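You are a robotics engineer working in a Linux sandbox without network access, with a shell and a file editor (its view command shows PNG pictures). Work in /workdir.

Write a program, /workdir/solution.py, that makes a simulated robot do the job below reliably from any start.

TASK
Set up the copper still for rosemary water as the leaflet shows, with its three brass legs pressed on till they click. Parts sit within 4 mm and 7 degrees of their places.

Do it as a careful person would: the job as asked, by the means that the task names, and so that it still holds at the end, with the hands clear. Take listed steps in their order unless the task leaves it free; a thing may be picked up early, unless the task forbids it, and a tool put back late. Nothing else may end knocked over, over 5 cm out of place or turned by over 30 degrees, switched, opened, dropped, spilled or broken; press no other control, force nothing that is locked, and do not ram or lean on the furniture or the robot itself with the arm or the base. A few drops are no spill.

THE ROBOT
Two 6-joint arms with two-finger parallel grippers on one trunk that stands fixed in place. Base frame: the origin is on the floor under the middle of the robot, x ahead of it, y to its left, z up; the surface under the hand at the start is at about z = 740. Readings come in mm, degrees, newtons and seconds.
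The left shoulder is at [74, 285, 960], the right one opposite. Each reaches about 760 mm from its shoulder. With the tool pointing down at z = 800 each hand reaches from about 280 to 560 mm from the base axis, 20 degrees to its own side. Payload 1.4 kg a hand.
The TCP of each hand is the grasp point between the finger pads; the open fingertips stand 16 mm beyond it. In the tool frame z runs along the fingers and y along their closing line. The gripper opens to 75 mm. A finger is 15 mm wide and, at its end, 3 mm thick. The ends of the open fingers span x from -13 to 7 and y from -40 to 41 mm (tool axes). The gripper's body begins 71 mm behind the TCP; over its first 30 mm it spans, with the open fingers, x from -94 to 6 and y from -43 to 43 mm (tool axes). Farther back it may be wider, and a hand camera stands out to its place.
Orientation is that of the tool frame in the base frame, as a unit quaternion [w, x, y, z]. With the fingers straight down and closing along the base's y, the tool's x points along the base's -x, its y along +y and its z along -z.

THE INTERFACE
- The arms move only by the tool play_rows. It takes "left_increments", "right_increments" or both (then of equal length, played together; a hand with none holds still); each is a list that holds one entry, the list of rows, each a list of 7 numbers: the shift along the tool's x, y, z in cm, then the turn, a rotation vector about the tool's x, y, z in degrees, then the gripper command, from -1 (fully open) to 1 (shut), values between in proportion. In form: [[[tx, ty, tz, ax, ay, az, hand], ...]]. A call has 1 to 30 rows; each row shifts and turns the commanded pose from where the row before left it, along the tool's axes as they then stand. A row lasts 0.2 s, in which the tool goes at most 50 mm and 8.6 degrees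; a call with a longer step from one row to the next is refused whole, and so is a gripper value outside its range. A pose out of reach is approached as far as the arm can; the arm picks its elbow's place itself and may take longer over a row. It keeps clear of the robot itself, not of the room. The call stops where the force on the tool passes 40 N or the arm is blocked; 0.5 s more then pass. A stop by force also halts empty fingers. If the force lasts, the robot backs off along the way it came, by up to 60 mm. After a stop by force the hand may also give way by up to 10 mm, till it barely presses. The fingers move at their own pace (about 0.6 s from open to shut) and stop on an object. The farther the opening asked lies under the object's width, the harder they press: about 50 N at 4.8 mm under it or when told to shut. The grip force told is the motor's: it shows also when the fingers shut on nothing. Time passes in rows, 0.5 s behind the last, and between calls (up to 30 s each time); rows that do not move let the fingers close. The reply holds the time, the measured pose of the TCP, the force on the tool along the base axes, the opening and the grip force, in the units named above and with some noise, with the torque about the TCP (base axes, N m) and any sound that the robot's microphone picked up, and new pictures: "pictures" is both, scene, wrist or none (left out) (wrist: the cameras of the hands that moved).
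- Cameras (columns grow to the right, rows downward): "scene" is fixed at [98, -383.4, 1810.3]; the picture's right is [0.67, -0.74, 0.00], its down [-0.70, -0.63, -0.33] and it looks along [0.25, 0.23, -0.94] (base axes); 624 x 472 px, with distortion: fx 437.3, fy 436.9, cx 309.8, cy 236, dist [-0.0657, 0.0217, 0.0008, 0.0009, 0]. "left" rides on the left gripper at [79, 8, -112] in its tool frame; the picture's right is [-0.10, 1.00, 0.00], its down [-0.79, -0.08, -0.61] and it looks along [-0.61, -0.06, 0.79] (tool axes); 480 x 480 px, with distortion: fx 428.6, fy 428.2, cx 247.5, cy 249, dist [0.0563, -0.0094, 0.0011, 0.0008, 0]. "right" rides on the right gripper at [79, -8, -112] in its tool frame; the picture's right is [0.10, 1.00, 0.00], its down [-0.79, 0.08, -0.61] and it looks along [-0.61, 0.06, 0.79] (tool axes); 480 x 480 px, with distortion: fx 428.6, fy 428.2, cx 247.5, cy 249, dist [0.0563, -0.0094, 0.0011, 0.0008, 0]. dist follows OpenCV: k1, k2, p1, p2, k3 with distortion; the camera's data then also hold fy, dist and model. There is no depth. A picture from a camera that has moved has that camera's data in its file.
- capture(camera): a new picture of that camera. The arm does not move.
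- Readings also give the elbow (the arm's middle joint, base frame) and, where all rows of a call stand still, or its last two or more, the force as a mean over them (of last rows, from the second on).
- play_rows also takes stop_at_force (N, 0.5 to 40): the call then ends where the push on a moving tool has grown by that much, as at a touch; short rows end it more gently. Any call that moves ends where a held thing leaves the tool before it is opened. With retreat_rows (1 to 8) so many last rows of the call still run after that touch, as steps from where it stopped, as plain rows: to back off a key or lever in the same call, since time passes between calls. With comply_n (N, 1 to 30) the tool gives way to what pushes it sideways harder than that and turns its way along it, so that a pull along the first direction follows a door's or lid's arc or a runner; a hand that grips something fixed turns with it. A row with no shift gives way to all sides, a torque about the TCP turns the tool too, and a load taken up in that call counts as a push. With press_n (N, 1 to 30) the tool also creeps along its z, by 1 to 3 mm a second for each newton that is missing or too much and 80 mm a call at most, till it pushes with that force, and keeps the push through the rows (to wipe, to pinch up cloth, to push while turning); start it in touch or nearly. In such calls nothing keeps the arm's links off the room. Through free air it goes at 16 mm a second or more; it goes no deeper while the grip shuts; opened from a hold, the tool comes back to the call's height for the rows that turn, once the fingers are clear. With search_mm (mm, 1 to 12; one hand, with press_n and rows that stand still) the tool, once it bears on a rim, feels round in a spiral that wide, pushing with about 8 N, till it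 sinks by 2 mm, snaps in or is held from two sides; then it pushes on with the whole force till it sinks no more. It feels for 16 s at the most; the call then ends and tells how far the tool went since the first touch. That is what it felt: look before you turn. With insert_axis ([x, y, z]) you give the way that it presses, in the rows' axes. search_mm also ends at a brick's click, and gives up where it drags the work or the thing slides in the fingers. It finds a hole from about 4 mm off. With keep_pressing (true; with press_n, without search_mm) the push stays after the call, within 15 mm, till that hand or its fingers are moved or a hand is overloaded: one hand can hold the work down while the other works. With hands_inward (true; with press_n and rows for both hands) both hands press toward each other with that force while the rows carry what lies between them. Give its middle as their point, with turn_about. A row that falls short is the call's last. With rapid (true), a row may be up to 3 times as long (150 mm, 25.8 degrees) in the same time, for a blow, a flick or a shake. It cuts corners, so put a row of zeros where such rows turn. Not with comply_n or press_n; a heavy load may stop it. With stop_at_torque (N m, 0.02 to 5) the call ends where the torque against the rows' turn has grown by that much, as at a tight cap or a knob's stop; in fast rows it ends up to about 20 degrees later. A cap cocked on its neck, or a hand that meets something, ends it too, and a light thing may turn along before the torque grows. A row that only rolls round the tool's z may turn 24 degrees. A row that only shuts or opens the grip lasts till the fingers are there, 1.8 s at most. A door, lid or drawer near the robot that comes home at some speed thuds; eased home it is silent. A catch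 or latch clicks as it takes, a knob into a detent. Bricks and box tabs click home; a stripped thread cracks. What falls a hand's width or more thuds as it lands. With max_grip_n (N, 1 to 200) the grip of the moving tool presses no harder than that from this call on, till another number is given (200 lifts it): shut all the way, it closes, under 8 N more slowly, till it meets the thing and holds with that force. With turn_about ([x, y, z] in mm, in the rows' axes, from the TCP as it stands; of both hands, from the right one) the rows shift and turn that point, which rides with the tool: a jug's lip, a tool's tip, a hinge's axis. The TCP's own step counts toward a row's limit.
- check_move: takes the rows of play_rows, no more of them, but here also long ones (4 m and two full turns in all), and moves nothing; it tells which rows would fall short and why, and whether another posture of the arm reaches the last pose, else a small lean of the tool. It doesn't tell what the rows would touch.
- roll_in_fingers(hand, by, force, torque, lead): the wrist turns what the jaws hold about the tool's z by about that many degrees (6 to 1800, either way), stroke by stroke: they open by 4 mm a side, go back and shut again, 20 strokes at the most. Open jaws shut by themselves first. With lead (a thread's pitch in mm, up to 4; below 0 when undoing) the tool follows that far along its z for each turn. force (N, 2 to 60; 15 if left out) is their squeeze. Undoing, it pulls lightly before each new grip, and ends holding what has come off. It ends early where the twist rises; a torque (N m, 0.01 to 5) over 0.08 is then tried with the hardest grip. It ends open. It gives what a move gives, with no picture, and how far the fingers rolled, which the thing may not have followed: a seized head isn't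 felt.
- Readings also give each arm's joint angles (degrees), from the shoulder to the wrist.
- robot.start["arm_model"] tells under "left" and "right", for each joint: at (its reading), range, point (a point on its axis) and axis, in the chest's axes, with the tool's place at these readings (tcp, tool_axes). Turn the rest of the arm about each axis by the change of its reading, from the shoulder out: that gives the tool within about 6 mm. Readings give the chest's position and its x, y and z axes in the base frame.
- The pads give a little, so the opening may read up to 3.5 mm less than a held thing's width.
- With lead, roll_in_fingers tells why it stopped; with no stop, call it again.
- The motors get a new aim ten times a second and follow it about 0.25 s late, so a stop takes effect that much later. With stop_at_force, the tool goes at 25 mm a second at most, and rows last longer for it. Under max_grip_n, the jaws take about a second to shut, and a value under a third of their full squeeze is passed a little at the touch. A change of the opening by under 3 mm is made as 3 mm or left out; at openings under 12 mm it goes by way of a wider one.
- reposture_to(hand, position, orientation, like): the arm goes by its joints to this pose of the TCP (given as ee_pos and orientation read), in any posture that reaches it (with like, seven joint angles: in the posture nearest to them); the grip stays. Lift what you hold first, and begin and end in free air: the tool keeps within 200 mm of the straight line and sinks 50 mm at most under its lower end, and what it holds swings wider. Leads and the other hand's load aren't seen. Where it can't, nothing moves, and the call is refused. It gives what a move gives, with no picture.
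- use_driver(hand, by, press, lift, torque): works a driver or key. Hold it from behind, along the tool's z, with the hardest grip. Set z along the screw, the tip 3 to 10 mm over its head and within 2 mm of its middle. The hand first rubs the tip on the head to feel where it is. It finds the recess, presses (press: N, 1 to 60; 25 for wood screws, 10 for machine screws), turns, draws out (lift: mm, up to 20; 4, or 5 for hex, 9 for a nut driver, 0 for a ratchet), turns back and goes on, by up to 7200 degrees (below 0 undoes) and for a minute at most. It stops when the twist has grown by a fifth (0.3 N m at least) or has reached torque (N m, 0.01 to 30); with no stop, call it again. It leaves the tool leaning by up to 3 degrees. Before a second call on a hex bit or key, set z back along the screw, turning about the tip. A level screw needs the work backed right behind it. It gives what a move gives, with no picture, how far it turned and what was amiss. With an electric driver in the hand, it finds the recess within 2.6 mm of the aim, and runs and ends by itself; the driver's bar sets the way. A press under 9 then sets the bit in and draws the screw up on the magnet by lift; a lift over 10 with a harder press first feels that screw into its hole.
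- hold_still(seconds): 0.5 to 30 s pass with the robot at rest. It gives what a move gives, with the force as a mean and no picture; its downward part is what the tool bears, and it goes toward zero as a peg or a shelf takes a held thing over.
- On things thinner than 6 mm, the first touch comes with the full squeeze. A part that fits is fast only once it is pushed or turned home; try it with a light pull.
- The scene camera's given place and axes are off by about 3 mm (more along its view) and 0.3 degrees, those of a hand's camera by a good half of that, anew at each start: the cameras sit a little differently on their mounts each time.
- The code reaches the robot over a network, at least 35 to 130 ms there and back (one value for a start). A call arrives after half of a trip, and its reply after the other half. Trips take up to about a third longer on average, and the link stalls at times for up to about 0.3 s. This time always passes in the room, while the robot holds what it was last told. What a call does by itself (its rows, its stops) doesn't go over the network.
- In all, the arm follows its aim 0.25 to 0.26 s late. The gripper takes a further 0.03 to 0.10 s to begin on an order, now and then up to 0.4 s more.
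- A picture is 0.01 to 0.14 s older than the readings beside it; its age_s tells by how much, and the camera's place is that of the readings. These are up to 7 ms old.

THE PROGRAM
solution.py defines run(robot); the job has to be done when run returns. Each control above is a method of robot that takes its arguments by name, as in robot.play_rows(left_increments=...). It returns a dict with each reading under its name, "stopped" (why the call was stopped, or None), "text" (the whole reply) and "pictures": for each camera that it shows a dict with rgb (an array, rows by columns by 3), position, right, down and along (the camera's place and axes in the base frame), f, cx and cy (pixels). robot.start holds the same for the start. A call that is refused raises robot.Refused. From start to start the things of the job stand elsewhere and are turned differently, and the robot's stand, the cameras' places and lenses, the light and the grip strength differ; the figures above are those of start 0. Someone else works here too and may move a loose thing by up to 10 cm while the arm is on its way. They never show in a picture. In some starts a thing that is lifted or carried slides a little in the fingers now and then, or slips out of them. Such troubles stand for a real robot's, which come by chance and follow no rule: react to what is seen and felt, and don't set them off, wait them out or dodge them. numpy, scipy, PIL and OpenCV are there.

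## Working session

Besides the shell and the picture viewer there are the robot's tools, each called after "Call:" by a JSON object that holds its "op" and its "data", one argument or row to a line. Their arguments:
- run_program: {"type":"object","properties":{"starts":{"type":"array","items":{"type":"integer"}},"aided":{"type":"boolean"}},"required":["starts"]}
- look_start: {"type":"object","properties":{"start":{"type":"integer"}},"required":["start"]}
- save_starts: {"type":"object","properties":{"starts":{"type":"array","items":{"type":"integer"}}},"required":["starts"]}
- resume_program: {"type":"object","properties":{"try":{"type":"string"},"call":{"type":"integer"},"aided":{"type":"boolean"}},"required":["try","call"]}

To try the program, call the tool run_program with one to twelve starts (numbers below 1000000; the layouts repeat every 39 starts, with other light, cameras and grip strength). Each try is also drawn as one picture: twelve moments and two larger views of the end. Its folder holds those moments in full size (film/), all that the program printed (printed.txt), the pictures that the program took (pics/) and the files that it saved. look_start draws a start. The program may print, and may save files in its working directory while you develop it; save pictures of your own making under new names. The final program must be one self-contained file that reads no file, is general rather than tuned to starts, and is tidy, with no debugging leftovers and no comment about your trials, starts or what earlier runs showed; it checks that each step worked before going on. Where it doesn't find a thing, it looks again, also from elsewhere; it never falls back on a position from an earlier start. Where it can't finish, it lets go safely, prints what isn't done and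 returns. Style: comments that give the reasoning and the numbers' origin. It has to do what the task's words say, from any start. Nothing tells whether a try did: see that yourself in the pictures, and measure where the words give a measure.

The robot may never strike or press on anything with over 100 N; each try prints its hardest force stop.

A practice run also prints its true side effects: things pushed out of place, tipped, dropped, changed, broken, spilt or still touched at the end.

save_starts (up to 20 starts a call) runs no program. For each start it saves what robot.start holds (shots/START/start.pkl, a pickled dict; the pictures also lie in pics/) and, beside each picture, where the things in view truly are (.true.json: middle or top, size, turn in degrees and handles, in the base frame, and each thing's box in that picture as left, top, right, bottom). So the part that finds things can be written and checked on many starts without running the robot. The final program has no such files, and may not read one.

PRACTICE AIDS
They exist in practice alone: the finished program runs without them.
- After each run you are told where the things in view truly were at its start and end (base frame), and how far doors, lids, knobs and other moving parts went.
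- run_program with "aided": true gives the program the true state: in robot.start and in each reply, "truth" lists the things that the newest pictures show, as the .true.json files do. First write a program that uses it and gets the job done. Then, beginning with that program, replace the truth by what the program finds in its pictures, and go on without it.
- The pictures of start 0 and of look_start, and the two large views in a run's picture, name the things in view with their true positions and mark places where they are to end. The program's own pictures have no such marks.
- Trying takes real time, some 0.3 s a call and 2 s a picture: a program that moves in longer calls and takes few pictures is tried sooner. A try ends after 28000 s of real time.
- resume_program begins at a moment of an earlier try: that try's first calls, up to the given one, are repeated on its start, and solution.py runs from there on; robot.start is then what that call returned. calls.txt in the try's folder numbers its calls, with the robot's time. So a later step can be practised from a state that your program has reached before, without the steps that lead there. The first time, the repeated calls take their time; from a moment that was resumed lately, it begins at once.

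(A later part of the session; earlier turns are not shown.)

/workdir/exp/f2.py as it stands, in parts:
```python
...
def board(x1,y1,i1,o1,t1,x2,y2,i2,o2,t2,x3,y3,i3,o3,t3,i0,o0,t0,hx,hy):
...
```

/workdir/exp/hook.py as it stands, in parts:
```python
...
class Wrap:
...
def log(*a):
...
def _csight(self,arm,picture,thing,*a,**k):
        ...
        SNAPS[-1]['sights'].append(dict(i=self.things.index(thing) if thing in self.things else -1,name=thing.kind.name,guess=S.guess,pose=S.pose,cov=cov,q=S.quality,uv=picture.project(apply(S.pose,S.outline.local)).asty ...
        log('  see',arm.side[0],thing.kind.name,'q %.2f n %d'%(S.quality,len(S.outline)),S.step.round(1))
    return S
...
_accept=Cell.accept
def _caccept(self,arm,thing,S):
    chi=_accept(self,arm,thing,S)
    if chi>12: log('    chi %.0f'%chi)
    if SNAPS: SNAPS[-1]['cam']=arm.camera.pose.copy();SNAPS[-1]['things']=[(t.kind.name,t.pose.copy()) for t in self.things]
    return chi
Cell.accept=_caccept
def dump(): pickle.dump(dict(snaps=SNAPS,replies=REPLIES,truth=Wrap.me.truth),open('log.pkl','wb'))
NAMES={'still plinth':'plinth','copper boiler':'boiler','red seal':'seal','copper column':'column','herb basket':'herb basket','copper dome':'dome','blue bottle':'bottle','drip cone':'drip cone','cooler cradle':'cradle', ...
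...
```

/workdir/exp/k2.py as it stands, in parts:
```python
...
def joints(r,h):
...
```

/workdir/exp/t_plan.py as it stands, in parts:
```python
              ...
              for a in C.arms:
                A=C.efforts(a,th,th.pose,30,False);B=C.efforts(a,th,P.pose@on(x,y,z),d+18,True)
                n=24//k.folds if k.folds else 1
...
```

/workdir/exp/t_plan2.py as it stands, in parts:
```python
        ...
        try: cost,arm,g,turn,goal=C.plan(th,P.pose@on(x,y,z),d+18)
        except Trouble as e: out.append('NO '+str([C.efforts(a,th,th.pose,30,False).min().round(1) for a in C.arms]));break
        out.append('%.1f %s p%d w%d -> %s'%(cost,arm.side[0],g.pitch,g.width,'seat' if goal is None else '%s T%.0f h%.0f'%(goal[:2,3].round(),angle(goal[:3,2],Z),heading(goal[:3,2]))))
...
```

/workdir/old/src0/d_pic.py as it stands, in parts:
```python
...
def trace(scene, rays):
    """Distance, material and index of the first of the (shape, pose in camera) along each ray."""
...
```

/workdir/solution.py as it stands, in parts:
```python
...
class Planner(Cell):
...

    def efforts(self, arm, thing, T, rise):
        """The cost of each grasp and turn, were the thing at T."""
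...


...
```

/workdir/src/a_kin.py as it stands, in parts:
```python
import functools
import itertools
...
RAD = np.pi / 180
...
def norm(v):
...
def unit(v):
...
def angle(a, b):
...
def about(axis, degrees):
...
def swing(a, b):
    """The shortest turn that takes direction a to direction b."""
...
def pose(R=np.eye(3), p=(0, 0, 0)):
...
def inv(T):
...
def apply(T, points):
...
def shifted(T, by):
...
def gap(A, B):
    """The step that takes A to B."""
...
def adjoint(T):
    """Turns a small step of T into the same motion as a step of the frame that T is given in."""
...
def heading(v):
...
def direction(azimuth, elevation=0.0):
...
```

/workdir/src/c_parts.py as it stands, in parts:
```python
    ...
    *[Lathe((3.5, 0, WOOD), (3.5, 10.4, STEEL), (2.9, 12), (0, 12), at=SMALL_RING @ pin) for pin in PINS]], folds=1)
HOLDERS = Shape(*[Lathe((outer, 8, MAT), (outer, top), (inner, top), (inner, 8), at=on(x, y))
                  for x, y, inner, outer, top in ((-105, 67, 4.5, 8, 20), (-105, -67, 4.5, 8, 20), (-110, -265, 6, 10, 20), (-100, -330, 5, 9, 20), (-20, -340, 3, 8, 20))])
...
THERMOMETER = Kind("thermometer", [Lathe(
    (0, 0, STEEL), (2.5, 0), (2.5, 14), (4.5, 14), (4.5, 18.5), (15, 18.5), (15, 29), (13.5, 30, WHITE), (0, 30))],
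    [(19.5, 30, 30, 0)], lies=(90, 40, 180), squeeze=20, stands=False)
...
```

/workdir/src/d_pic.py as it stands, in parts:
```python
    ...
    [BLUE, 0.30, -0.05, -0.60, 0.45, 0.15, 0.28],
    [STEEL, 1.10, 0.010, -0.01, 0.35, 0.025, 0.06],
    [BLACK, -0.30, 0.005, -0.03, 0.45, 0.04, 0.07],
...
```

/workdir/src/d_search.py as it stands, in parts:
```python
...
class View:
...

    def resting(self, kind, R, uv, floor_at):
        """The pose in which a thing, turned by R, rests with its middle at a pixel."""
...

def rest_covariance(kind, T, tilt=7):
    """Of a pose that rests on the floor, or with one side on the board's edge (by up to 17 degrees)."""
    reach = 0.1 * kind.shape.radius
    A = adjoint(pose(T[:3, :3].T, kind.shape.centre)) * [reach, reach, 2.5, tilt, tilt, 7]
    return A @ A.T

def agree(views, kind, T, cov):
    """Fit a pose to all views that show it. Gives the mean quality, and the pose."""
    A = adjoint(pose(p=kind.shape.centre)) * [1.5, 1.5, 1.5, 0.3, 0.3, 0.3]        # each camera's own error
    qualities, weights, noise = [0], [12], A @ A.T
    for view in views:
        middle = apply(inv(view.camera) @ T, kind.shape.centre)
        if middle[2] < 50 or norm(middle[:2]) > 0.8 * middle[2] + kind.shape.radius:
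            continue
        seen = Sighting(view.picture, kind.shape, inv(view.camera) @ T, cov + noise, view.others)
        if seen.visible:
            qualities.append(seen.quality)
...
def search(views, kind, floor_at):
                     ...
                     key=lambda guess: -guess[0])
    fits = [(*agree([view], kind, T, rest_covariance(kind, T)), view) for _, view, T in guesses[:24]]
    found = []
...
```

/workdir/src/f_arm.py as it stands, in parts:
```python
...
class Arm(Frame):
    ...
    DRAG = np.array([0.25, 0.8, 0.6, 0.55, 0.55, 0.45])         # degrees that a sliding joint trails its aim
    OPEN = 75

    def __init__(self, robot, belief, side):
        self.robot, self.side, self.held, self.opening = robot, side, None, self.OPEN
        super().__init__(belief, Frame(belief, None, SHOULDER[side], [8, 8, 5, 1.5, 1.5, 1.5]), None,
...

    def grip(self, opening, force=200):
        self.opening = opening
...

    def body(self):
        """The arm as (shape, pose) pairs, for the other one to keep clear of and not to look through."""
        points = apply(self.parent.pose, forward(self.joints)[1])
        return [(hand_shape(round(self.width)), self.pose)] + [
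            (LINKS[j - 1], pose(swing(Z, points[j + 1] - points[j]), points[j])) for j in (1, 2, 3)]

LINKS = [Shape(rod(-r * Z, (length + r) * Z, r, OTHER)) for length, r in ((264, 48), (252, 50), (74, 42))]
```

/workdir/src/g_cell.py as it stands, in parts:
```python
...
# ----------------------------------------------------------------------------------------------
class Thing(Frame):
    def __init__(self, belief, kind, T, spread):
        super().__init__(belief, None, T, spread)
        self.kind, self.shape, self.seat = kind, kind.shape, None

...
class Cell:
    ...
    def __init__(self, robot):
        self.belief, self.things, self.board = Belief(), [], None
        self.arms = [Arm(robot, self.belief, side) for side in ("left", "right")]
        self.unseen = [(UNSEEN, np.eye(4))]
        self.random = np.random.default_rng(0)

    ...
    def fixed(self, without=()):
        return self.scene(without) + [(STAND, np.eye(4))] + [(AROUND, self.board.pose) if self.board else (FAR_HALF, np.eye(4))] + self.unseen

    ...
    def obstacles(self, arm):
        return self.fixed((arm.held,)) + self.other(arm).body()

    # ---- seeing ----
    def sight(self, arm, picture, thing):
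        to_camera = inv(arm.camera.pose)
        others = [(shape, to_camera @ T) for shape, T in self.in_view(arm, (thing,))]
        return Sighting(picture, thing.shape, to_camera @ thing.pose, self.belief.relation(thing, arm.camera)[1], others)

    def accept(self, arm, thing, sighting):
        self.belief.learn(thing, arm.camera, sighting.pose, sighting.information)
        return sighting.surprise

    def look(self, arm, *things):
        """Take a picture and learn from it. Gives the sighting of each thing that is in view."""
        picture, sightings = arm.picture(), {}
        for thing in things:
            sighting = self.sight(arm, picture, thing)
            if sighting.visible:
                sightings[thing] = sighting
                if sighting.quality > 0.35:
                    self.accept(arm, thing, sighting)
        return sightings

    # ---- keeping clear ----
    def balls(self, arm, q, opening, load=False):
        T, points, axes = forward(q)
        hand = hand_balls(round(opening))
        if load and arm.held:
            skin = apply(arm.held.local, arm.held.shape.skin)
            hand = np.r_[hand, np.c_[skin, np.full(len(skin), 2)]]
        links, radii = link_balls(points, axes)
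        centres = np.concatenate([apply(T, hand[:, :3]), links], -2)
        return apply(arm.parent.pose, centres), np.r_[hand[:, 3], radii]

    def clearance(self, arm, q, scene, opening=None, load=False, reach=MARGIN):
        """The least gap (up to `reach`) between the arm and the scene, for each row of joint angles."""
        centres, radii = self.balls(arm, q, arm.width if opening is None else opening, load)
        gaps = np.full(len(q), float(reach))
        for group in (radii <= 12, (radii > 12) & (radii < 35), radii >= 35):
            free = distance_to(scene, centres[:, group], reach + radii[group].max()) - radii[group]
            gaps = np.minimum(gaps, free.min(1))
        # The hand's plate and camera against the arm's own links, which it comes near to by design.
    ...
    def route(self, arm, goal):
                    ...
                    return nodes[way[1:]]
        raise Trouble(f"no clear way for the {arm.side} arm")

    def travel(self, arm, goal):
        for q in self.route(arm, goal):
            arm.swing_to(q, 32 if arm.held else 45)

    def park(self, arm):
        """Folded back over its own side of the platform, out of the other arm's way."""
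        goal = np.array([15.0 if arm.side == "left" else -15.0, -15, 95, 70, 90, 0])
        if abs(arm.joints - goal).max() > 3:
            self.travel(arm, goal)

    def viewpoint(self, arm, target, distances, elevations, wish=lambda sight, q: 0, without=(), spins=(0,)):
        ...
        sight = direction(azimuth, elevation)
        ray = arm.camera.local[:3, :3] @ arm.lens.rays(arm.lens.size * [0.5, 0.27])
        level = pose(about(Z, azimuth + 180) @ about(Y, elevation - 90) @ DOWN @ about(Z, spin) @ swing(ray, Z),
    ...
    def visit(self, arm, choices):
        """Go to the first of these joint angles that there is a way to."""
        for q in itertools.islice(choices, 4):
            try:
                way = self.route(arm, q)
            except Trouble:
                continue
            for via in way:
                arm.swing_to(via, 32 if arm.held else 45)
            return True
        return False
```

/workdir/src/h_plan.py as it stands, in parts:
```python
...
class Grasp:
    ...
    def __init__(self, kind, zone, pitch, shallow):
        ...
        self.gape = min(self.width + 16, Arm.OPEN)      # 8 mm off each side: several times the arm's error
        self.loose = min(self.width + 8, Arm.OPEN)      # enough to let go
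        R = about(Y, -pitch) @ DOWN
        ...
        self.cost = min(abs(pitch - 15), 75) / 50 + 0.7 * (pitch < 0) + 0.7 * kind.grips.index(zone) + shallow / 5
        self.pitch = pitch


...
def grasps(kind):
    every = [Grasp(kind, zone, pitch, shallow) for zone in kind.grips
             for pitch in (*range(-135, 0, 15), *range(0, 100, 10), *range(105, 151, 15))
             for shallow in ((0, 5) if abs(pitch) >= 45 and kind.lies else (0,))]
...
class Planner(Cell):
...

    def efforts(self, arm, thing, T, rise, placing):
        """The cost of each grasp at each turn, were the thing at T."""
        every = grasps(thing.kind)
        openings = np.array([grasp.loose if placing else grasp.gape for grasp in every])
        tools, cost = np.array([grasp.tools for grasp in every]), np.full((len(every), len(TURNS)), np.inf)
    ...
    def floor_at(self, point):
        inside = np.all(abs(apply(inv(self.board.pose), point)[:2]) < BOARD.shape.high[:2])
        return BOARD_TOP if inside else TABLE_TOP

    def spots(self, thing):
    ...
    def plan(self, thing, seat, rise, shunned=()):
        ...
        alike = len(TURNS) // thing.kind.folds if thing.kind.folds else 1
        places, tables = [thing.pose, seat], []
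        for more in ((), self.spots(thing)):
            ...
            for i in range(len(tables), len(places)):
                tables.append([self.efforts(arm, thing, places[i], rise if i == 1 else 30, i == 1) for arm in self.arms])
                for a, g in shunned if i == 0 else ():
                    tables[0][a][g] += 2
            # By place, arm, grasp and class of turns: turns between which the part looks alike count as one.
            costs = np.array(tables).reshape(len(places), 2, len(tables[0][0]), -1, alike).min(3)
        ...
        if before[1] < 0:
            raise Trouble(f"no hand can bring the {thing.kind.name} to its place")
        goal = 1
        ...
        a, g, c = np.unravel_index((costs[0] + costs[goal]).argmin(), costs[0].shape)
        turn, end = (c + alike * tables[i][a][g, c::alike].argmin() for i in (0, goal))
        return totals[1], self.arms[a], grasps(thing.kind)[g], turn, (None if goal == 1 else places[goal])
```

View /workdir/v/o.png

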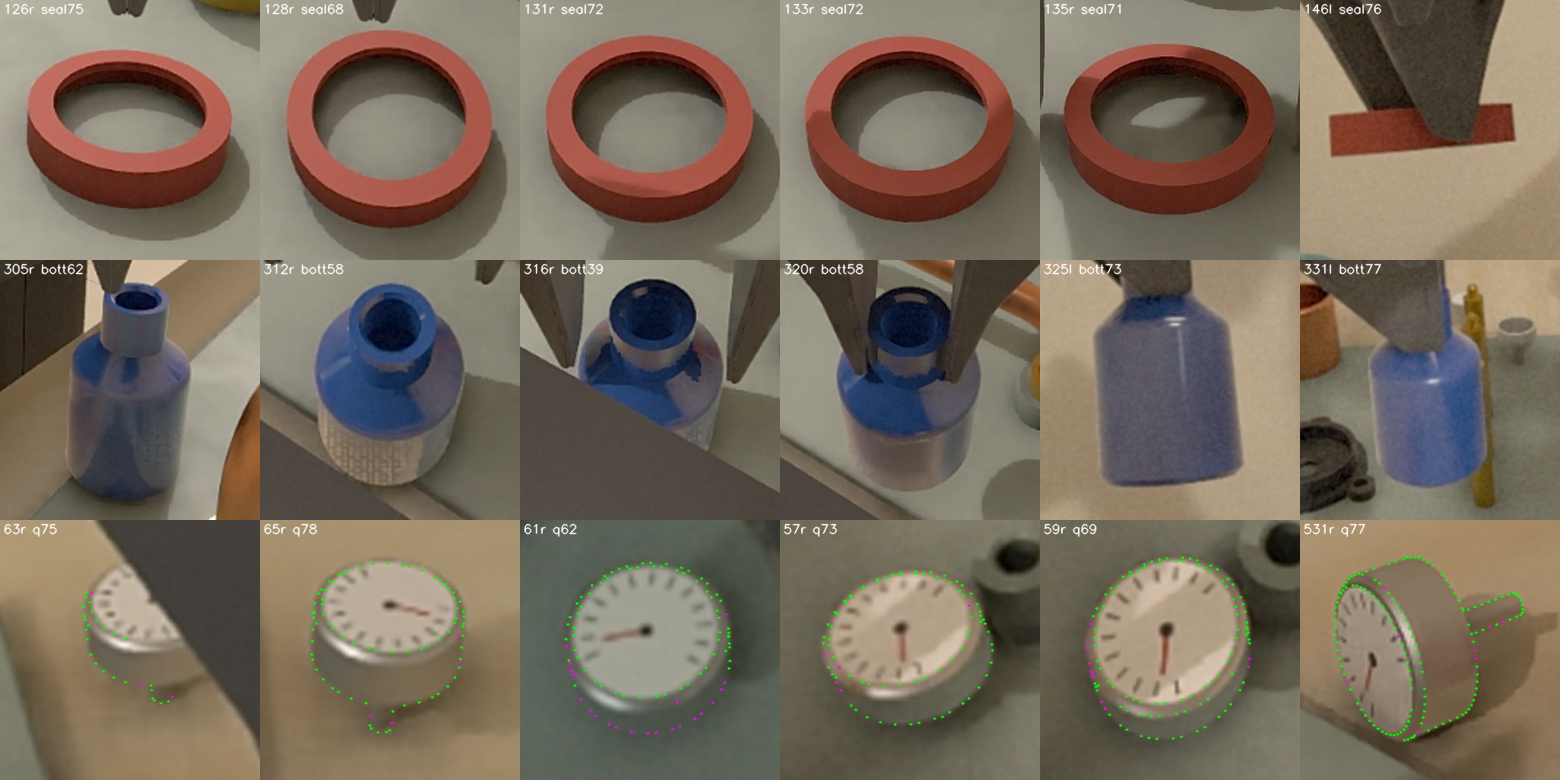

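```bash
cd /workdir; python - <<'E'
s=open('src/c_parts.py').read()
s=s.replace("(0, 0, STEEL), (2.5, 0), (2.5, 14), (4.5, 14), (4.5, 18.5), (15, 18.5), (15, 29), (13.5, 30, WHITE), (0, 30))","(0, 0, STEEL), (2.3, 0), (2.3, 13.7), (5.9, 13.7), (5.9, 18.3), (15, 18.3), (15, 28.5), (13.4, 30, WHITE), (0, 30))")
a=s.index('HOLDERS =');b=s.index('BOARD = ')
s=s[:a]+'''HOLDERS = Shape(*[Lathe((outer, 8, MAT), (outer, top), (inner, top), (inner, 8), at=on(x, y), trust=0.3)
                  for x, y, inner, outer, top in ((-105, 67, 4.5, 8.5, 20), (-105, -67, 4.5, 8.5, 20),
                                                  (-110, -265, 6, 11, 20), (-100, -340, 3.5, 8.5, 21),
                                                  (0, -350, 5, 10, 27))])
'''+s[b:]
s+='''

class Step:
    """A part and its seat. Each mate names what bears it, a point of that, and the part's point
    that comes to lie there. It slides `depth` mm into its fit, and is lowered `drop` mm in all."""

    def __init__(self, name, kind, mates, depth, drop=0, clicks=False):
        self.name, self.kind, self.mates, self.depth, self.clicks = name, kind, mates, depth, clicks
        self.rise = max(depth, drop) + 18


FOOT = (0, 0, 0)
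# The leaflet's steps 2 to 13; its first is the plinth, which stands ready.
STEPS = [
    Step("boiler", BOILER, [("plinth", BIG_RING[:3, 3], FOOT)], 7),
    Step("bottle", BOTTLE, [("plinth", SMALL_RING[:3, 3], FOOT)], 7, 12),
    Step("lower seal", SEAL, [("boiler", (0, 0, 62), FOOT)], 8),
    Step("drip cone", CONE, [("bottle", (0, 0, 43), FOOT)], 11),
    Step("column", COLUMN, [("lower seal", (0, 0, -1), FOOT)], 12),
    Step("herb basket", BASKET, [("column", (0, 0, 12), FOOT)], 50),
    Step("upper seal", SEAL, [("column", (0, 0, 54), FOOT)], 8, 22),
    Step("dome", DOME, [("upper seal", (0, 0, -1), FOOT)], 12, 23),
    *[Step(f"leg {i + 1}", LEG, [("plinth", (SMALL_RING @ pin)[:3, 3], FOOT)], 12, clicks=True)
      for i, pin in enumerate(PINS)],
    Step("cradle", CRADLE, [(f"leg {i + 1}", (0, 0, 92), pin[:3, 3]) for i, pin in enumerate(PINS)], 9),
    Step("cooler", COOLER, [("cradle", (0, 0, 5), FOOT)], 12),
    Step("coil", COIL, [("cooler", (0, 0, 3), (0, 0, 18))], 18, 75),
    Step("pipe", PIPE, [("dome", (0, 0, 62), (-67, 0, 10.8)), ("coil", (0, 0, 93), (67, 0, 10.8))], 11),
    Step("thermometer", THERMOMETER, [("pipe", (0, 0, 68), (0, 0, 13.7))], 14)]
'''
open('src/c_parts.py','w').write(s)

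s=open('src/d_pic.py').read()
s=s.replace('''    [STEEL, 1.10, 0.010, -0.01, 0.35, 0.025, 0.06],''','''    [BLUE, 0.65, 0.03, -0.12, 0.30, 0.08, 0.16],        # its sides, which mirror the table
    [STEEL, 1.00, 0.008, 0.01, 0.35, 0.028, 0.07],''')
open('src/d_pic.py','w').write(s)

s=open('src/d_search.py').read()
s=s.replace("def agree(views, kind, T, cov):","def agree(views, kind, T, others=()):").replace("    qualities, weights, noise = [0], [12], A @ A.T\n","    qualities, weights, noise, cov = [0], [12], A @ A.T, rest_covariance(kind, T)\n")
s=s.replace("cov + noise, view.others)","cov + noise,\n                        view.others + [(shape, inv(view.camera) @ U) for shape, U in others])")
s=s.replace(", kind, T, rest_covariance(kind, T))",", kind, T)")
s=s.replace("def rest_covariance(kind, T, tilt=7):","def rest_covariance(kind, T):").replace("[reach, reach, 2.5, tilt, tilt, 7]","[reach, reach, 2.5, 7, 7, 7]")
s=s.replace('''    def resting(self''','''    def shows(self, points):
        """Whether a small thing at each point would be in plain view."""
        at = apply(inv(self.camera), points)
        uv = self.picture.project(at)
        u, v = np.clip(uv // 3, 0, self.SIDE - 1).astype(int).T
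        free = self.picture.clear(uv[:, None] + 20 * direction(np.arange(0, 360, 60))[:, :2]).all(1)
        return free & (at[:, 2] > 50) & (norm(at) < np.minimum(self.distance[v * self.SIDE + u] + 20, 540))

    def resting(self''')
open('src/d_search.py','w').write(s)

s=open('src/f_arm.py').read()
s=s.replace("self.robot, self.side, self.held, self.opening = robot, side, None, self.OPEN","self.robot, self.side, self.opening = robot, side, self.OPEN\n        self.held = self.grasp = None")
s=s.replace('''    def grip(self, opening''','''    # ---- setting a held part down to half a millimetre ----
    # Straight down, only joints 2 to 4 turn. The others are set beforehand and then stay stuck.
    def fit(self, q, T, free):
        """Joints that bring the held part to T by turning only the `free` ones, and by how much they miss."""
        kind, q = self.held.kind, q.copy()
        # A degree of tilt harms a fit like 0.4 mm; a turn counts by how far it shifts pins and holes.
        weights = np.array([1, 1, 1, 0.4, 0.4, 0.8 * RAD * kind.shape.radius * (kind.folds > 1)])
        for _ in range(3):
            now = self.tool_at(q) @ self.held.local
            J = (adjoint(inv(now) @ self.parent.pose) @ twists(q))[:, free] * weights[:, None]
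            miss = gap(now, T) * weights
            change = np.linalg.solve(J.T @ J + 0.005 * np.eye(len(free)), J.T @ miss)
            q[free] += change
        return q, norm(miss - J @ change)

    def plumb(self, T, free, speed=3, **options):
        whole = T[:3, 3] - self.held.pose[:3, 3]
        path = [self.joints]
        for share in np.linspace(1, 0, 3 + int(norm(whole) / speed))[1:]:
            path.append(self.fit(path[-1], shifted(T, -share * whole[2] * Z - share ** 3 * whole * [1, 1, 0]), free)[0])
        return self.follow(np.array(path[1:]), False, **options)

    def trim(self, T):
        """Set joints 1, 5 and 6 for bringing the part to T.

        A joint breaks loose with a jerk, so it cannot make a small step: it takes a run-up instead.
        Where it stops is partly chance, so as few joints as will do are turned, until it is right."""
        scatter = {0: 0.5, 4: 0.35, 5: 0.1}        # mm at the part
        sets = [list(some) for count in (1, 2, 3) for some in itertools.combinations(scatter, count)]
        lead = np.zeros(6)
        for attempt in range(7):
            if self.fit(self.joints, T, UPRIGHT)[1] < 0.4 + 0.05 * attempt:
                return
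            fits = [self.fit(self.joints, T, some + UPRIGHT) for some in sets]
            costs = [norm([miss, *(scatter[j] for j in some)]) + 0.04 * norm(q - self.joints)
                     for some, (q, miss) in zip(sets, fits)]
            some, q = sets[np.argmin(costs)], fits[np.argmin(costs)][0]
            goal, run_up = self.joints.copy(), np.zeros(6)
            goal[some], run_up[some] = q[some] + lead[some], np.array([0.9, 0, 0, 0, 1.5, 2.5])[some]
            if np.any((goal - self.joints)[some] < run_up[some]):
                self.follow(np.linspace(self.joints, goal - run_up, 4)[1:], False)
            start = np.where(run_up > 0, np.minimum(self.joints, goal - 0.3), self.joints)
            self.follow(np.linspace(start, np.where(run_up > 0, goal, start), 5)[1:], False)
            lead[some] += 0.6 * (q - self.joints)[some]

    def push(self, force):
        """Press on with the held part. Each joint's aim leads by as much as its spring needs for its
        share of the force, so that the push is straight; a lower aim for the tool would push askew."""
        lever = adjoint(pose(p=-self.held.pose[:3, 3]) @ self.parent.pose) @ twists(self.joints)
        torques = force @ lever[:3] / RAD / 1000
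        lead = torques / self.SPRINGS / RAD + self.lag[:, 0] + np.tanh(torques / 0.1) * self.lag[:, 1]
        return self.send(np.linspace(inverse(self.aim), self.motors + lead, 4)[1:])

    def grip(self, opening''')
s=s.replace("    OPEN = 75\n","    SPRINGS = np.array([80, 80, 80, 10, 10, 10])                # N m a radian by which a joint is off its aim\n    OPEN = 75\n")
s=s.replace("LINKS = [","UPRIGHT = [1, 2, 3]     # the joints that move in the arm's upright plane\nLINKS = [")
open('src/f_arm.py','w').write(s)

s=open('src/g_cell.py').read()
s=s.replace("self.kind, self.shape, self.seat = kind, kind.shape, None","self.kind, self.shape = kind, kind.shape")
s=s.replace("        self.unseen = [(UNSEEN, np.eye(4))]\n","        self.keep_out = []\n")
s=s.replace("return self.scene(without) + [(STAND, np.eye(4))] + [(AROUND, self.board.pose) if self.board else (FAR_HALF, np.eye(4))] + self.unseen","return self.scene(without) + [(STAND, np.eye(4)), (AROUND, self.board.pose) if self.board else (FAR_HALF, np.eye(4))]")
s=s.replace("return self.fixed((arm.held,)) + self.other(arm).body()","return self.fixed((arm.held,)) + self.other(arm).body() + self.keep_out")
a=s.index('    def sight(');b=s.index('    # ---- keeping clear')
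s=s[:a]+'''    def sight(self, arm, picture, thing):
        to_camera, cov = inv(arm.camera.pose), self.belief.relation(thing, arm.camera)[1]
        others = [(shape, to_camera @ T) for shape, T in self.in_view(arm, (thing,))]
        fit = functools.partial(Sighting, picture, thing.shape, to_camera @ thing.pose, cov, others)
        best = fit()
        for _ in range(3):      # from far off a fit can catch on a part of the outline only
            if best.visible and best.quality < 0.62 and best.doubt > 2.5:
                best = max(best, fit(self.random.multivariate_normal(np.zeros(6), cov)), key=lambda s: s.quality)
        return best

    def accept(self, arm, thing, sighting):
        self.belief.learn(thing, arm.camera, sighting.pose, sighting.information)

    def look(self, arm, *things, picture=None):
        """Learn from a new picture. Tells for each thing that is in view whether it was found."""
        picture, found = picture or arm.picture(), {}
        for thing in things:
            sighting = self.sight(arm, picture, thing)
            if not sighting.visible:
                continue
            if sighting.quality < 0.45 or sighting.surprise > 25:
                # It may have slipped or been pushed. Believe that if it explains the picture better.
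                before = self.belief.cov.copy()
                thing.doubt([6, 6, 0, 0, 0, 3] if thing.kind is PLINTH else [5, 5, 4, 7, 7, 7 * thing.kind.folds / 3],
                            pose(p=thing.shape.centre))
                moved = self.sight(arm, picture, thing)
                if moved.quality > max(sighting.quality + 0.1 * (sighting.surprise < 25) - 0.02, 0.42):
                    sighting = moved
                else:
                    self.belief.cov = before
            if sighting.quality > 0.33 and sighting.surprise < 40:
                self.accept(arm, thing, sighting)
                found[thing] = True
            elif len(sighting.outline) > 3 * Sighting.FEWEST:
                found[thing] = False
        return found

'''+s[b:]
s=s.replace("arm.lens.size * [0.5, 0.27]","arm.lens.size * [0.5, 0.33]")
s=s.replace('''    def travel(self, arm, goal):
        for q in self.route(arm, goal):
            arm.swing_to(q, 32 if arm.held else 45)
''','''    def travel(self, arm, goal):
        for q in self.route(arm, goal):
            arm.swing_to(q, 32 if arm.held else 45)

    def widest(self, arm, q, grasp, without):
        """The opening for a grasp at these joint angles: wide, unless that gets near something."""
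        openings = np.linspace(grasp.loose, grasp.gape, 3)
        gaps = [self.clearance(arm, q, self.fixed(without), opening, reach=5).min() for opening in openings]
        return openings[np.argmax(gaps + openings / 8)]
''')
s=s.replace('''        for q in itertools.islice(choices, 4):
            try:
                way = self.route(arm, q)
            except Trouble:
                continue
            for via in way:
                arm.swing_to(via, 32 if arm.held else 45)
            return True
        return False
''','''        for q in itertools.islice(choices, 4):
            with contextlib.suppress(NoWay):
                self.travel(arm, q)
                return True
        return False
''')
s=s.replace('raise Trouble(f"no clear way','raise NoWay(f"no clear way')
s=s.replace("class Thing(Frame):",'class NoWay(Trouble):\n    """A move could not be planned; nothing has moved."""\n\n\nclass Thing(Frame):')
open('src/g_cell.py','w').write(s)
s=open('src/a_kin.py').read().replace("import functools","import contextlib\nimport functools",1);open('src/a_kin.py','w').write(s)

s=open('src/h_plan.py').read()
s=s.replace("self.loose = min(self.width + 8, Arm.OPEN)      # enough to let go","self.loose = min(self.width + 9, Arm.OPEN)      # where there is less room")
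s=s.replace("for pitch in (*range(-135, 0, 15), *range(0, 100, 10), *range(105, 151, 15))","for pitch in range(-130, 151, 10)")
s=s.replace("def efforts(self, arm, thing, T, rise, placing):","def efforts(self, arm, thing, T, rise):").replace("[grasp.loose if placing else grasp.gape for grasp in every]","[grasp.loose for grasp in every]").replace("rise if i == 1 else 30, i == 1)","rise if i == 1 else 30)")
s=s.replace("        self.pitch = pitch\n","        self.pitch, self.middle = pitch, (low + top) / 2\n")
s=s.replace('''        inside = np.all(abs(apply(inv(self.board.pose), point)[:2]) < BOARD.shape.high[:2])
        return BOARD_TOP if inside else TABLE_TOP
''','''        for thing, top in ((self.plinth, BOARD_TOP + 20), (self.board, BOARD_TOP)):
            if np.all(abs(apply(inv(thing.pose), point)[:2]) < thing.shape.high[:2]):
                return top
        return TABLE_TOP
''')
s=s.replace('''                for a, g in shunned if i == 0 else ():
                    tables[0][a][g] += 2
''','''                for arm, grasp in shunned if i == 0 else ():
                    near = [other.width == grasp.width and abs(other.pitch - grasp.pitch) < 15 for other in every]
                    tables[0][self.arms.index(arm)][near] += 1
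''').replace("places, tables = [thing.pose, seat], []","every, places, tables = grasps(thing.kind), [thing.pose, seat], []")
s=s.replace('''        turn, end = (c + alike * tables[i][a][g, c::alike].argmin() for i in (0, goal))
        return totals[1], self.arms[a], grasps(thing.kind)[g], turn, (None if goal == 1 else places[goal])''','''        turn, end = (c + alike * tables[i][a][g, c::alike].argmin() for i in (0, goal))
        spot = None if goal == 1 else places[goal] @ TURNS[end] @ inv(TURNS[turn])
        return totals[1], self.arms[a], every[g], turn, spot''')
open('src/h_plan.py','w').write(s)
s=open('src/g_cell.py').read().replace("self.belief, self.things, self.board = Belief(), [], None","self.belief, self.things, self.board, self.plinth = Belief(), [], None, None");open('src/g_cell.py','w').write(s)
E
cat > src/i_survey.py <<'E'


# ----------------------------------------------------------------------------------------------
# Finding things: the plinth, then by it the arms' errors, then the board, then the parts.
# ----------------------------------------------------------------------------------------------
def overlapping(a, b):
    """Whether two (kind, pose) would be the same object."""
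    centres = [apply(T, kind.shape.centre) for kind, T in (a, b)]
    return norm((centres[0] - centres[1])[:2]) < 0.6 * (a[0].shape.high[1] + b[0].shape.high[1]) + 4


class Surveyor(Planner):
    def view(self, arm, target, wish=lambda sight, q: 0):
        """Look down at a point from high enough to pass over whatever is not known yet."""
        self.park(self.other(arm))
        choices = self.viewpoint(arm, target, (290, 340, 400, 470), (40, 50, 60, 70, 80), lambda sight, q: (
            wish(sight, q) + 3 * (1 - sight[:, 2]) + abs(q[:, 5]) / 100), (self.plinth,))
        if not self.visit(arm, choices):
            return []
        picture = arm.picture()
        if self.plinth:
            self.look(arm, self.plinth, picture=picture)
        return [View(picture, arm.camera.pose, self.fixed() * bool(self.board) + self.other(arm).body())]

    def find_plinth(self):
        """It stands level on the board, which fixes the room's height and upright for the filter."""
        plinth = self.add(PLINTH, np.eye(4), np.zeros(6))
        self.things.remove(plinth)
        for (x, y), arm in itertools.product(((480, -40), (400, -120), (560, 60), (560, -160), (400, 120)), self.arms):
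            for view in self.view(arm, np.array([x, y, BOARD_TOP])):
                view.include([(TABLE_SHAPE, on(300, 0, BOARD_TOP))])
                for _, T in sorted(view.guesses(PLINTH, lambda point: BOARD_TOP), key=lambda guess: -guess[0])[:6]:
                    plinth.reset(None, T, [20, 20, 0.3, 0.1, 0.1, 5])
                    sighting = self.sight(arm, view.picture, plinth)
                    if sighting.quality > 0.62 and len(sighting.outline) > 250:
                        self.accept(arm, plinth, sighting)
                        self.things.append(plinth)
                        return plinth
        raise Trouble("the plinth is not to be seen")

    def calibrate(self, arm):
        """Six sightings of the plinth, from postures as unlike as may be, pin the arm's errors down."""
        self.park(self.other(arm))
        postures, views, missed = [arm.joints], [], 0
        for _ in range(16):
            choices = self.viewpoint(
                arm, self.plinth.middle, (290, 350, 420), (35, 50, 65, 80), spins=(-35, 0, 35), without=(self.plinth,),
                wish=lambda sight, q: -norm((q[:, None] - postures) * [1.5, 1, 1, 1, 1, 0.7]).min(1) / 25 * bool(views))
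            if not self.visit(arm, choices):
                break
            postures.append(arm.joints)
            picture = arm.picture()
            sighting = self.sight(arm, picture, self.plinth)
            if sighting.quality > 0.6 and sighting.surprise < 50:
                self.accept(arm, self.plinth, sighting)
                views, missed = views + [View(picture, arm.camera.pose, self.other(arm).body())], 0
            elif (missed := missed + 1) % 3 == 0:       # an earlier fit was wrong, or the plinth was moved
                self.belief.cov[arm.slots, arm.slots] += Arm.SPREADS.ravel() ** 2
                self.plinth.doubt([30, 30, 0, 0, 0, 5])
                views = []
            if len(views) == 6:
                return views[2:]
        raise Trouble(f"the {arm.side} hand's camera does not make out the plinth")

    def find_board(self, views):
        """The rectangle of the board's size that holds the most of its colour; it lies square to the robot."""
        for arm, sign in zip(self.arms[::-1], (-1, 1)):
            for ahead in (-130, 20):
                views += self.view(arm, self.plinth.middle + [ahead, 380 * sign, 0])
        x, y = np.arange(100, 800, 4), np.arange(-700, 700, 4)
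        points = np.stack(grid(x, y, [BOARD_TOP]), 1)
        votes, counts = np.zeros((2, len(points)))
        for view in views:
            at = apply(inv(view.camera), points)
            uv = view.picture.project(at)
            seen = view.picture.clear(uv) & (at[:, 2] > 50) & (norm(at) < 700)
            mat, table = (view.picture.likeness(np.full(len(uv), material), uv) for material in (MAT, TABLE))
            votes, counts = votes + seen * (mat - table), counts + seen
        size = (BOARD.shape.high[1::-1] / 2).round().astype(int) + 1
        total = cv2.blur((votes / np.maximum(counts, 1)).reshape(len(x), len(y)), tuple(size), borderType=0)
        T = pose(p=points[total.argmax()] - 8 * Z)
        self.board = self.add(BOARD, T, [0.5, 0.5, 0.1, 0.02, 0.02, 0.1])
        cov = np.diag([8, 8, 0.3, 0.1, 0.1, 1.5]) ** 2
        self.board.local = agree(views, BOARD, T, [(PLINTH.shape, self.plinth.pose), (TABLE_SHAPE, T)], cov)[1]
        for view in views:
            view.include(self.fixed())
        return views

    def cover(self, views, near, reach, aside):
        """More views, until they show all of the table within `reach` of a point."""
        cells = apply(self.board.pose, np.stack(grid(np.arange(-190, 290, 24), np.arange(-528, 529, 24), [35]), 1))
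        cells = cells[(distance_to(self.fixed(), cells, 10) > 5) & (norm((cells - near)[:, :2]) < reach)]
        more = []
        while True:
            for view in views + more:
                cells = cells[~view.shows(cells)]
            if not len(cells):
                return more
            arm = self.arms[not np.any(cells[:, 1] > 0)]
            own = cells[(cells[:, 1] > 0) == (arm.side == "left")]
            crowd = norm(own[:, None] - own) < 110
            target = own[crowd[crowd.sum(1).argmax()]].mean(0)
            target = own[norm(own - target).argmin()]
            toward = direction(heading(arm.parent.pose[:3, 3] - target) + aside, 55)
            more += self.view(arm, target, lambda sight, q: angle(sight, toward) / 15 * bool(aside))
            cells = cells[norm(cells - target) > 40]

    def identify(self, kinds, views):
        """Add the things of these kinds that the views show, after one more look at each from another side."""
        def choose(finds, least):
            chosen, wanted = [], list(kinds)
            for quality, kind, T in sorted(finds, key=lambda find: -find[0]):
                taken = chosen + [(t.kind, t.pose) for t in self.things if t.kind.grips]
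                if quality > least and kind in wanted and not any(overlapping((kind, T), other) for other in taken):
                    chosen.append((kind, T))
                    wanted.remove(kind)
            return chosen

        finds = [(quality, kind, T) for kind in dict.fromkeys(kinds) for quality, T in search(views, kind, self.floor_at)]
        likely = choose(finds, 0.3)
        for kind, T in sorted(likely, key=lambda find: find[1][1, 3]):
            target, others = apply(T, kind.shape.centre), [(k.shape, U) for k, U in likely if U is not T]
            known = [unit(view.camera[:3, 3] - target) for view in views if view.shows(target[None])[0]] or [Z]
            views += self.view(self.arms[bool(target[1] < 0)], target, lambda sight, q: (
                2 * np.isfinite(trace([(shape, shifted(U, -target)) for shape, U in others], sight)[0])
                - np.minimum(angle(sight[:, None], np.array(known)).min(1), 40) / 12))
        finds = [(kind, *agree(views[::-1], kind, T, [(k.shape, U) for k, U in likely if not overlapping((kind, T), (k, U))]))
                 for quality, kind, T in finds if quality > 0.25]
        for kind, T in choose([(quality, kind, T) for kind, quality, T in finds], 0.38):
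            self.add(kind, T, np.zeros(6)).doubt([2, 2, 1.5, 3, 3, kind.folds], pose(p=kind.shape.centre))
            kinds.remove(kind)
            for view in views:
                view.include([(kind.shape, T)])

    def locate(self, kinds, near, views=()):
        """Search for things: round a point, then all over the table, then again from either side."""
        for arm in self.arms:
            self.park(arm)
        views, self.keep_out = list(views), [(UNSEEN, np.eye(4))]
        try:
            for reach, aside in ((140, 0), (2000, 0), (2000, 50), (2000, -50))[len(kinds) > 2:]:
                if kinds:
                    views += self.cover([] if aside else views, near, reach, aside)
                    self.identify(kinds, views)
        finally:
            self.keep_out = []

    def survey(self):
        self.keep_out = [(UNSEEN, np.eye(4))]
        self.plinth = self.find_plinth()
        views = self.find_board([view for arm in self.arms for view in self.calibrate(arm)])
        self.locate([step.kind for step in STEPS], self.plinth.middle, views)
E
cat > src/j_build.py <<'E'


# ----------------------------------------------------------------------------------------------
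# The job
# ----------------------------------------------------------------------------------------------
class Lost(Trouble):
    def __init__(self, thing):
        super().__init__(f"the {thing.kind.name} is not where it was")
        self.thing = thing


class Builder(Surveyor):
    def __init__(self, robot):
        super().__init__(robot)
        self.placed = {}

    def bearers(self, step):
        """What is worth sighting to know a seat: the plinth, then what rests on it."""
        return list(dict.fromkeys([self.plinth] + [self.placed[name] for name, _, _ in step.mates]))

    def seat(self, step):
        """The upright pose that brings the part's points nearest to their mates."""
        there = np.array([apply(self.placed[name].pose, point) for name, point, _ in step.mates])
        own = np.array([point for _, _, point in step.mates], float)
        a, b = ((points - points.mean(0)) @ [1, 1j, 0] for points in (own, there))
        R = about(Z, np.angle(np.vdot(a, b), deg=True))
        return pose(R, there.mean(0) - R @ own.mean(0))

    def off_seat(self, thing, step):
        """How far (mm) a thing is beside and above its seat, and how far (degrees) it is tilted."""
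        shift = thing.pose[:3, 3] - self.seat(step)[:3, 3]
        return norm(shift[:2]), shift[2], angle(thing.pose[:3, 2], Z)

    def fetch(self, arm, thing, grasp, turn, rise):
        def tool(back=0):
            return thing.pose @ grasp.tools[turn] @ on(0, 0, -back)

        def see():
            if self.look(arm, thing).get(thing) is False:
                raise Lost(thing)

        # A first look from well away: someone may have moved it, or put something else in the way.
        self.park(self.other(arm))
        ready, planned = arm.solve(tool(STANDOFF)), thing.middle
        self.visit(arm, self.viewpoint(arm, thing.middle, (240, 290), (35, 50, 65, 80), without=(thing,),
                                       wish=lambda sight, q: norm(q - ready) / 25))
        loose = [t for t in self.things if t.kind.grips and t not in self.placed.values()
                 and norm(t.middle - thing.middle) < 150]
        for other, found in self.look(arm, self.plinth, *loose).items():
            if not found and other is not self.plinth:
                raise Lost(other)
        if not np.isfinite(self.effort(arm, tool()[None], grasp.loose, 30, (thing,))[0]):
            raise Trouble(f"the {thing.kind.name} lies otherwise than it seemed")
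        arm.grip(self.widest(arm, arm.solve(np.stack([tool(), tool(20), tool(STANDOFF)])), grasp, (thing,)))
        self.travel(arm, arm.solve(tool(STANDOFF)))
        see()
        # Joints that hardly turn on the way in stay a little off; a new approach allows for that.
        lead = np.zeros(3)
        for attempt in range(4):
            arm.glide(shifted(tool(25), lead))
            arm.glide(shifted(tool(), lead), 4)
            see()
            miss = tool()[:3, 3] - arm.pose[:3, 3]
            if norm(miss) < 1.5 + 0.5 * attempt:
                break
            lead += 0.7 * miss
        arm.grip(0, thing.kind.squeeze)
        if not -4.5 < arm.width - grasp.width < 3:
            width = arm.width
            arm.grip(grasp.loose)
            arm.glide(arm.pose @ on(0, 0, -STANDOFF))
            raise Trouble(f"the fingers shut to {width:.0f} mm on the {thing.kind.name}")
        self.take(arm, thing, grasp, turn)
        arm.glide(shifted(arm.pose, rise * Z), 4)
        self.check_hold(arm)
        self.look(arm, thing)

    def take(self, arm, thing, grasp, turn):
        """The pads have centred what they hold between them, and set its axis along their faces."""
        middle = apply(TURNS[turn], [0, grasp.offset, grasp.middle])
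        local = inv(arm.pose) @ thing.pose
        R = swing(local[:3, 2], local[:3, 2] * [1, 0, 1]) @ local[:3, :3]
        local = pose(R, apply(local, middle) * [1, 0, 1] - R @ middle)
        thing.reset(arm, local, [1.2, 0.7, 1.2, 2, 3, 2], pose(R.T, middle))
        arm.held, arm.grasp = thing, grasp

    def check_hold(self, arm):
        if arm.width < 2.5:
            raise Trouble(f"the {arm.held.kind.name} slipped out")
        arm.held.doubt([0.5, 0.5, 0.8, 1, 1, 0.3 * arm.held.kind.folds], pose(p=arm.grasp.middle * Z))

    def release(self, arm, bearers):
        thing, away = arm.held, arm.pose @ on(0, 0, -STANDOFF)
        arm.grip(self.widest(arm, np.array([arm.joints, arm.solve(away)]), arm.grasp, (thing,)))
        arm.held = None
        thing.attach(bearers[-1])
        thing.doubt([1, 1, 1, 2, 2, thing.kind.folds / 2])
        arm.glide(arm.pose @ on(0, 0, -STANDOFF), 4)
        found = self.look(arm, *[t for t in bearers if t is not self.board], thing).get(thing)
        arm.grip(min(Arm.OPEN, arm.opening + 10))
        return found

    def set_down(self, arm, spot):
        thing = arm.held
        self.travel(arm, arm.solve(shifted(spot, 30 * Z) @ inv(thing.local)))
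        self.check_hold(arm)
        self.look(arm, thing)
        arm.glide(shifted(spot, -2 * Z) @ inv(thing.local), 3, False)
        if self.release(arm, [self.board]) is False:
            raise Lost(thing)

    def assist(self, arm, step, target, sides):
        """Bring the other hand's camera to see a fit from low down, and from a side not seen from yet."""
        helper, things = self.other(arm), (arm.held, *self.bearers(step))
        helper.grip(Arm.OPEN)
        choices = self.viewpoint(helper, target, (200, 250, 310, 380), (12, 22, 34, 48), without=things, wish=lambda sight, q: (
            2 * np.sum((sight[:, :2] @ np.array(sides).T) ** 2, 1) + 2 * sight[:, 2]))
        if self.visit(helper, choices):
            sides.append(unit((helper.camera.pose[:3, 3] - target)[:2]))
            return True
        return False

    def insert(self, arm, step):
        thing, helper, bearers = arm.held, self.other(arm), self.bearers(step)
        turns = TURNS[::len(TURNS) // thing.kind.folds if thing.kind.folds else 1]
        costs = self.effort(arm, self.seat(step) @ turns @ inv(thing.local), arm.grasp.loose, step.rise, (thing,))
        if not np.isfinite(costs.min()):
            raise NoWay(f"the {step.name} cannot be seated as it is held")

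        def at(height, lead=0):
            return shifted(self.seat(step) @ turns[costs.argmin()], height * Z + lead)

        def watch():
            self.check_hold(arm)
            for eye in (arm, helper)[:1 + helped]:
                self.look(eye, *bearers, thing)

        helped = False
        self.travel(arm, arm.solve(at(step.rise) @ inv(thing.local)))
        watch()
        target = at(step.rise - 12)[:3, 3]
        sides = [unit((arm.camera.pose[:3, 3] - target)[:2])]
        self.keep_out = arm.body(arm.solve(at(0) @ inv(thing.local)))
        try:
            for _ in range(2):
                if self.assist(arm, step, target, sides):
                    helped = True
                    self.look(helper, *bearers, thing)
        finally:
            self.keep_out = []

        hover, lead = step.depth + 3, np.zeros(3)
        for attempt in range(5):
            for rehearsal in range(4):
                if arm.fit(arm.joints, at(hover), UPRIGHT)[1] > 0.6:
                    arm.plumb(at(step.rise), UPRIGHT, 5)
                    arm.trim(at(hover))
                arm.plumb(at(hover + 15), UPRIGHT, 5)
                # A joint that would hardly turn on the way down would only jerk: it stays too.
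                turning = abs(arm.fit(arm.joints, at(0), UPRIGHT)[0] - arm.joints)[UPRIGHT]
                free = [j for j, change in zip(UPRIGHT, turning) if change > 0.8 or change > turning.min()]
                arm.plumb(at(hover, lead), free)
                miss = (at(hover) - thing.pose)[:3, 3] * [1, 1, 0]
                outward = direction(heading(at(0)[:3, 3] - arm.parent.pose[:3, 3]))
                lead += 0.8 * outward * (outward @ miss)
                watch()
                trace_("hover", step.name, miss, outward @ miss, arm.fit(arm.joints, at(hover), UPRIGHT)[1], self.off_seat(thing, step), free)
                if arm.fit(arm.joints, at(hover), UPRIGHT)[1] < 0.7 + 0.15 * rehearsal and abs(outward @ miss) < 1.5:
                    break
            arm.plumb(at(hover + 15), free, 5)
            # First only into the mouth: should it stand on the rim, the push stays light.
            for height in sorted({max(step.depth - 8, -2), -2}, reverse=True):
                said = arm.plumb(at(height, lead), free)
                trace_("down", height, (thing.pose - at(0))[:3, 3], self.off_seat(thing, step), arm.force)
                if self.off_seat(thing, step)[1] > max(height, 0) + 3.5:
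                    break
            watch()
            _, height, tilt = self.off_seat(thing, step)
            trace_("seen", (thing.pose - at(0))[:3, 3], self.off_seat(thing, step))
            if step.clicks and height < step.depth - 3:
                if "click" in said or self.press(arm, step):
                    return
            elif height < 2.5 and tilt < 5:
                return
            arm.plumb(at(step.rise), UPRIGHT, 5)
            watch()
        raise Trouble(f"the {step.name} does not go in")

    def press(self, arm, step):
        """Push a leg home, harder by stages; such fits take 6 to 30 N."""
        for force in range(6, 37, 3):
            said = arm.push(-force * Z)
            trace_("press", force, (arm.held.pose - self.seat(step))[:3, 3], self.off_seat(arm.held, step), arm.force, said[-150:] * ("click" in said))
            if "click" in said:
                break
        arm.push(np.zeros(3))
        return "click" in said

    def perform(self, step, shunned):
        """One leg of a part's way to its seat."""
        loose = [t for t in self.things if t.kind is step.kind and t not in self.placed.values()]
        arm = next((arm for arm in self.arms if arm.held), None)
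        if arm is None:
            if not loose:
                self.locate([step.kind], self.plinth.middle)
                raise Trouble(f"the {step.name} was missing")
            plans = []
            for thing in loose:
                with contextlib.suppress(NoWay):
                    plans.append((*self.plan(thing, self.seat(step), step.rise, shunned), thing))
            if not plans:
                raise NoWay(f"no hand can bring the {step.name} to its place")
            _, arm, grasp, turn, spot, thing = min(plans, key=lambda plan: plan[0])
            shunned.append((arm, grasp))
            trace_("plan", step.name, _, arm.side, grasp.pitch, grasp.width, turn, spot is not None, thing.middle)
            self.fetch(arm, thing, grasp, turn, step.rise if self.off_seat(thing, step)[0] < 30 else 30)
            if spot is not None:
                return self.set_down(arm, spot)
        thing = arm.held
        self.insert(arm, step)
        found = self.release(arm, self.bearers(step))
        beside, height, tilt = self.off_seat(thing, step)
        trace_("released", step.name, found, (beside, height, tilt))
        if found is False or beside > 3 or abs(height) > 2.5 or tilt > 5:
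            raise Trouble(f"the {step.name} does not sit right")
        self.placed[step.name] = thing

    def recover(self, trouble):
        lost = [trouble.thing] if isinstance(trouble, Lost) else []
        for arm in self.arms:
            if arm.held and arm.width < 2.5:
                lost.append(arm.held)
                arm.held.attach(self.board)
                arm.held = None
                arm.grip(20)
        for thing in lost:
            self.things.remove(thing)
        if lost:
            self.locate([thing.kind for thing in lost], lost[0].middle)

    def build(self):
        self.survey()
        self.placed["plinth"] = self.plinth
        for step in STEPS:
            shunned = []
            for _ in range(8):
                try:
                    self.perform(step, shunned)
                except Trouble as trouble:
                    trace_("TROUBLE", trouble)
                    self.recover(trouble)
                if step.name in self.placed:
                    break
            else:
                raise Trouble(f"the {step.name} is not in place")
        for arm in self.arms:
            self.park(arm)
E
python - <<'E'
s=open('/workdir/src/d_search.py').read()
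s=s.replace("def agree(views, kind, T, others=()):","def agree(views, kind, T, others=(), cov=None):").replace("A @ A.T, rest_covariance(kind, T)\n","A @ A.T, rest_covariance(kind, T) if cov is None else cov\n").replace("if middle[2] < 50 or norm(middle[:2])","if middle[2] + kind.shape.radius < 100 or norm(middle[:2])")
open('/workdir/src/d_search.py','w').write(s)
s=open('/workdir/src/f_arm.py').read()
s=s.replace('''    def body(self):''','''    def body(self, q=None):''').replace('''        points = apply(self.parent.pose, forward(self.joints)[1])
        return [(hand_shape(round(self.width)), self.pose)] + [''','''        tool, points, _ = forward(self.joints if q is None else q)
        points = apply(self.parent.pose, points)
        return [(hand_shape(round(self.width)), self.parent.pose @ tool)] + [''')
open('/workdir/src/f_arm.py','w').write(s)
s=open('/workdir/src/h_plan.py').read().replace('raise Trouble(f"no hand','raise NoWay(f"no hand');open('/workdir/src/h_plan.py','w').write(s)
s=open('/workdir/exp/hook.py').read()
s=s.replace('''    chi=_accept(self,arm,thing,S)
    if chi>12: log('    chi %.0f'%chi)''','''    _accept(self,arm,thing,S)
    if SNAPS and SNAPS[-1]['sights']: SNAPS[-1]['sights'][-1]['taken']=True''').replace("    return chi\n","")
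s=s.replace("'q %.2f n %d'%(S.quality,len(S.outline))","'q %.2f f %.2f n %d chi %.0f'%(S.quality,getattr(S,'fill',0),len(S.outline),getattr(S,'surprise',0))")
s+='''
def trace_(*a):
    log(*[np.array(x,float) if isinstance(x,tuple) else round(float(x),2) if isinstance(x,(float,np.floating)) else x for x in a])
    if a[0] in('plan',): TAG[0]=a[1]
    if a[0] in('TROUBLE',): print('[%d]'%Wrap.me.n,TAG[0],a[1])
def report(C,what):
    T=Wrap.me.truth;out=[]
    for t in C.things:
        c=apply(t.pose,t.shape.centre*([0,0,1] if t.kind is CRADLE else 1));u=[u for u in T if NAMES.get(u['name'])==t.kind.name]
        if u:
            u=min(u,key=lambda u:norm(c-u['centre']));out.append('%s %s T%.0f/%.0f'%(t.kind.name[:5],(c-u['centre']).round(1),angle(t.pose[:3,2],Z),u.get('tilt',0)))
        else: out.append('%s at %s T%.0f'%(t.kind.name[:5],c.round(),angle(t.pose[:3,2],Z)))
    log(what,'cpu %.0f'%time.process_time(),len(C.things),'; '.join(out))
_survey=Surveyor.survey
def _s(self): TAG[0]='survey';_survey(self);report(self,'SURVEY')
Surveyor.survey=_s
def run(robot):
    robot=Wrap(robot);C=Builder(robot)
    try: C.build()
    except Exception as e:
        log(traceback.format_exc());print('FAILED',TAG[0],repr(e))
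    finally: report(C,'END');dump()
'''
open('/workdir/exp/hook.py','w').write(s)
E
sed -i 's/C.efforts(a,th,th.pose,30,False)/C.efforts(a,th,th.pose,30)/g; s/d+18,True)/d+18)/' exp/t_plan*.py; exp/build.sh exp/hook.py; python exp/t_plan2.py '[CASES[10],CASES[17]]'
```

```text
2002 solution.py
25 bottle [211.  79. 757.] 184 NO [np.float64(inf), np.float64(inf)] 5s
35 drip cone [ 302. -220.  759.] -84 7.3 r p50 w32 -> seat 0s
```

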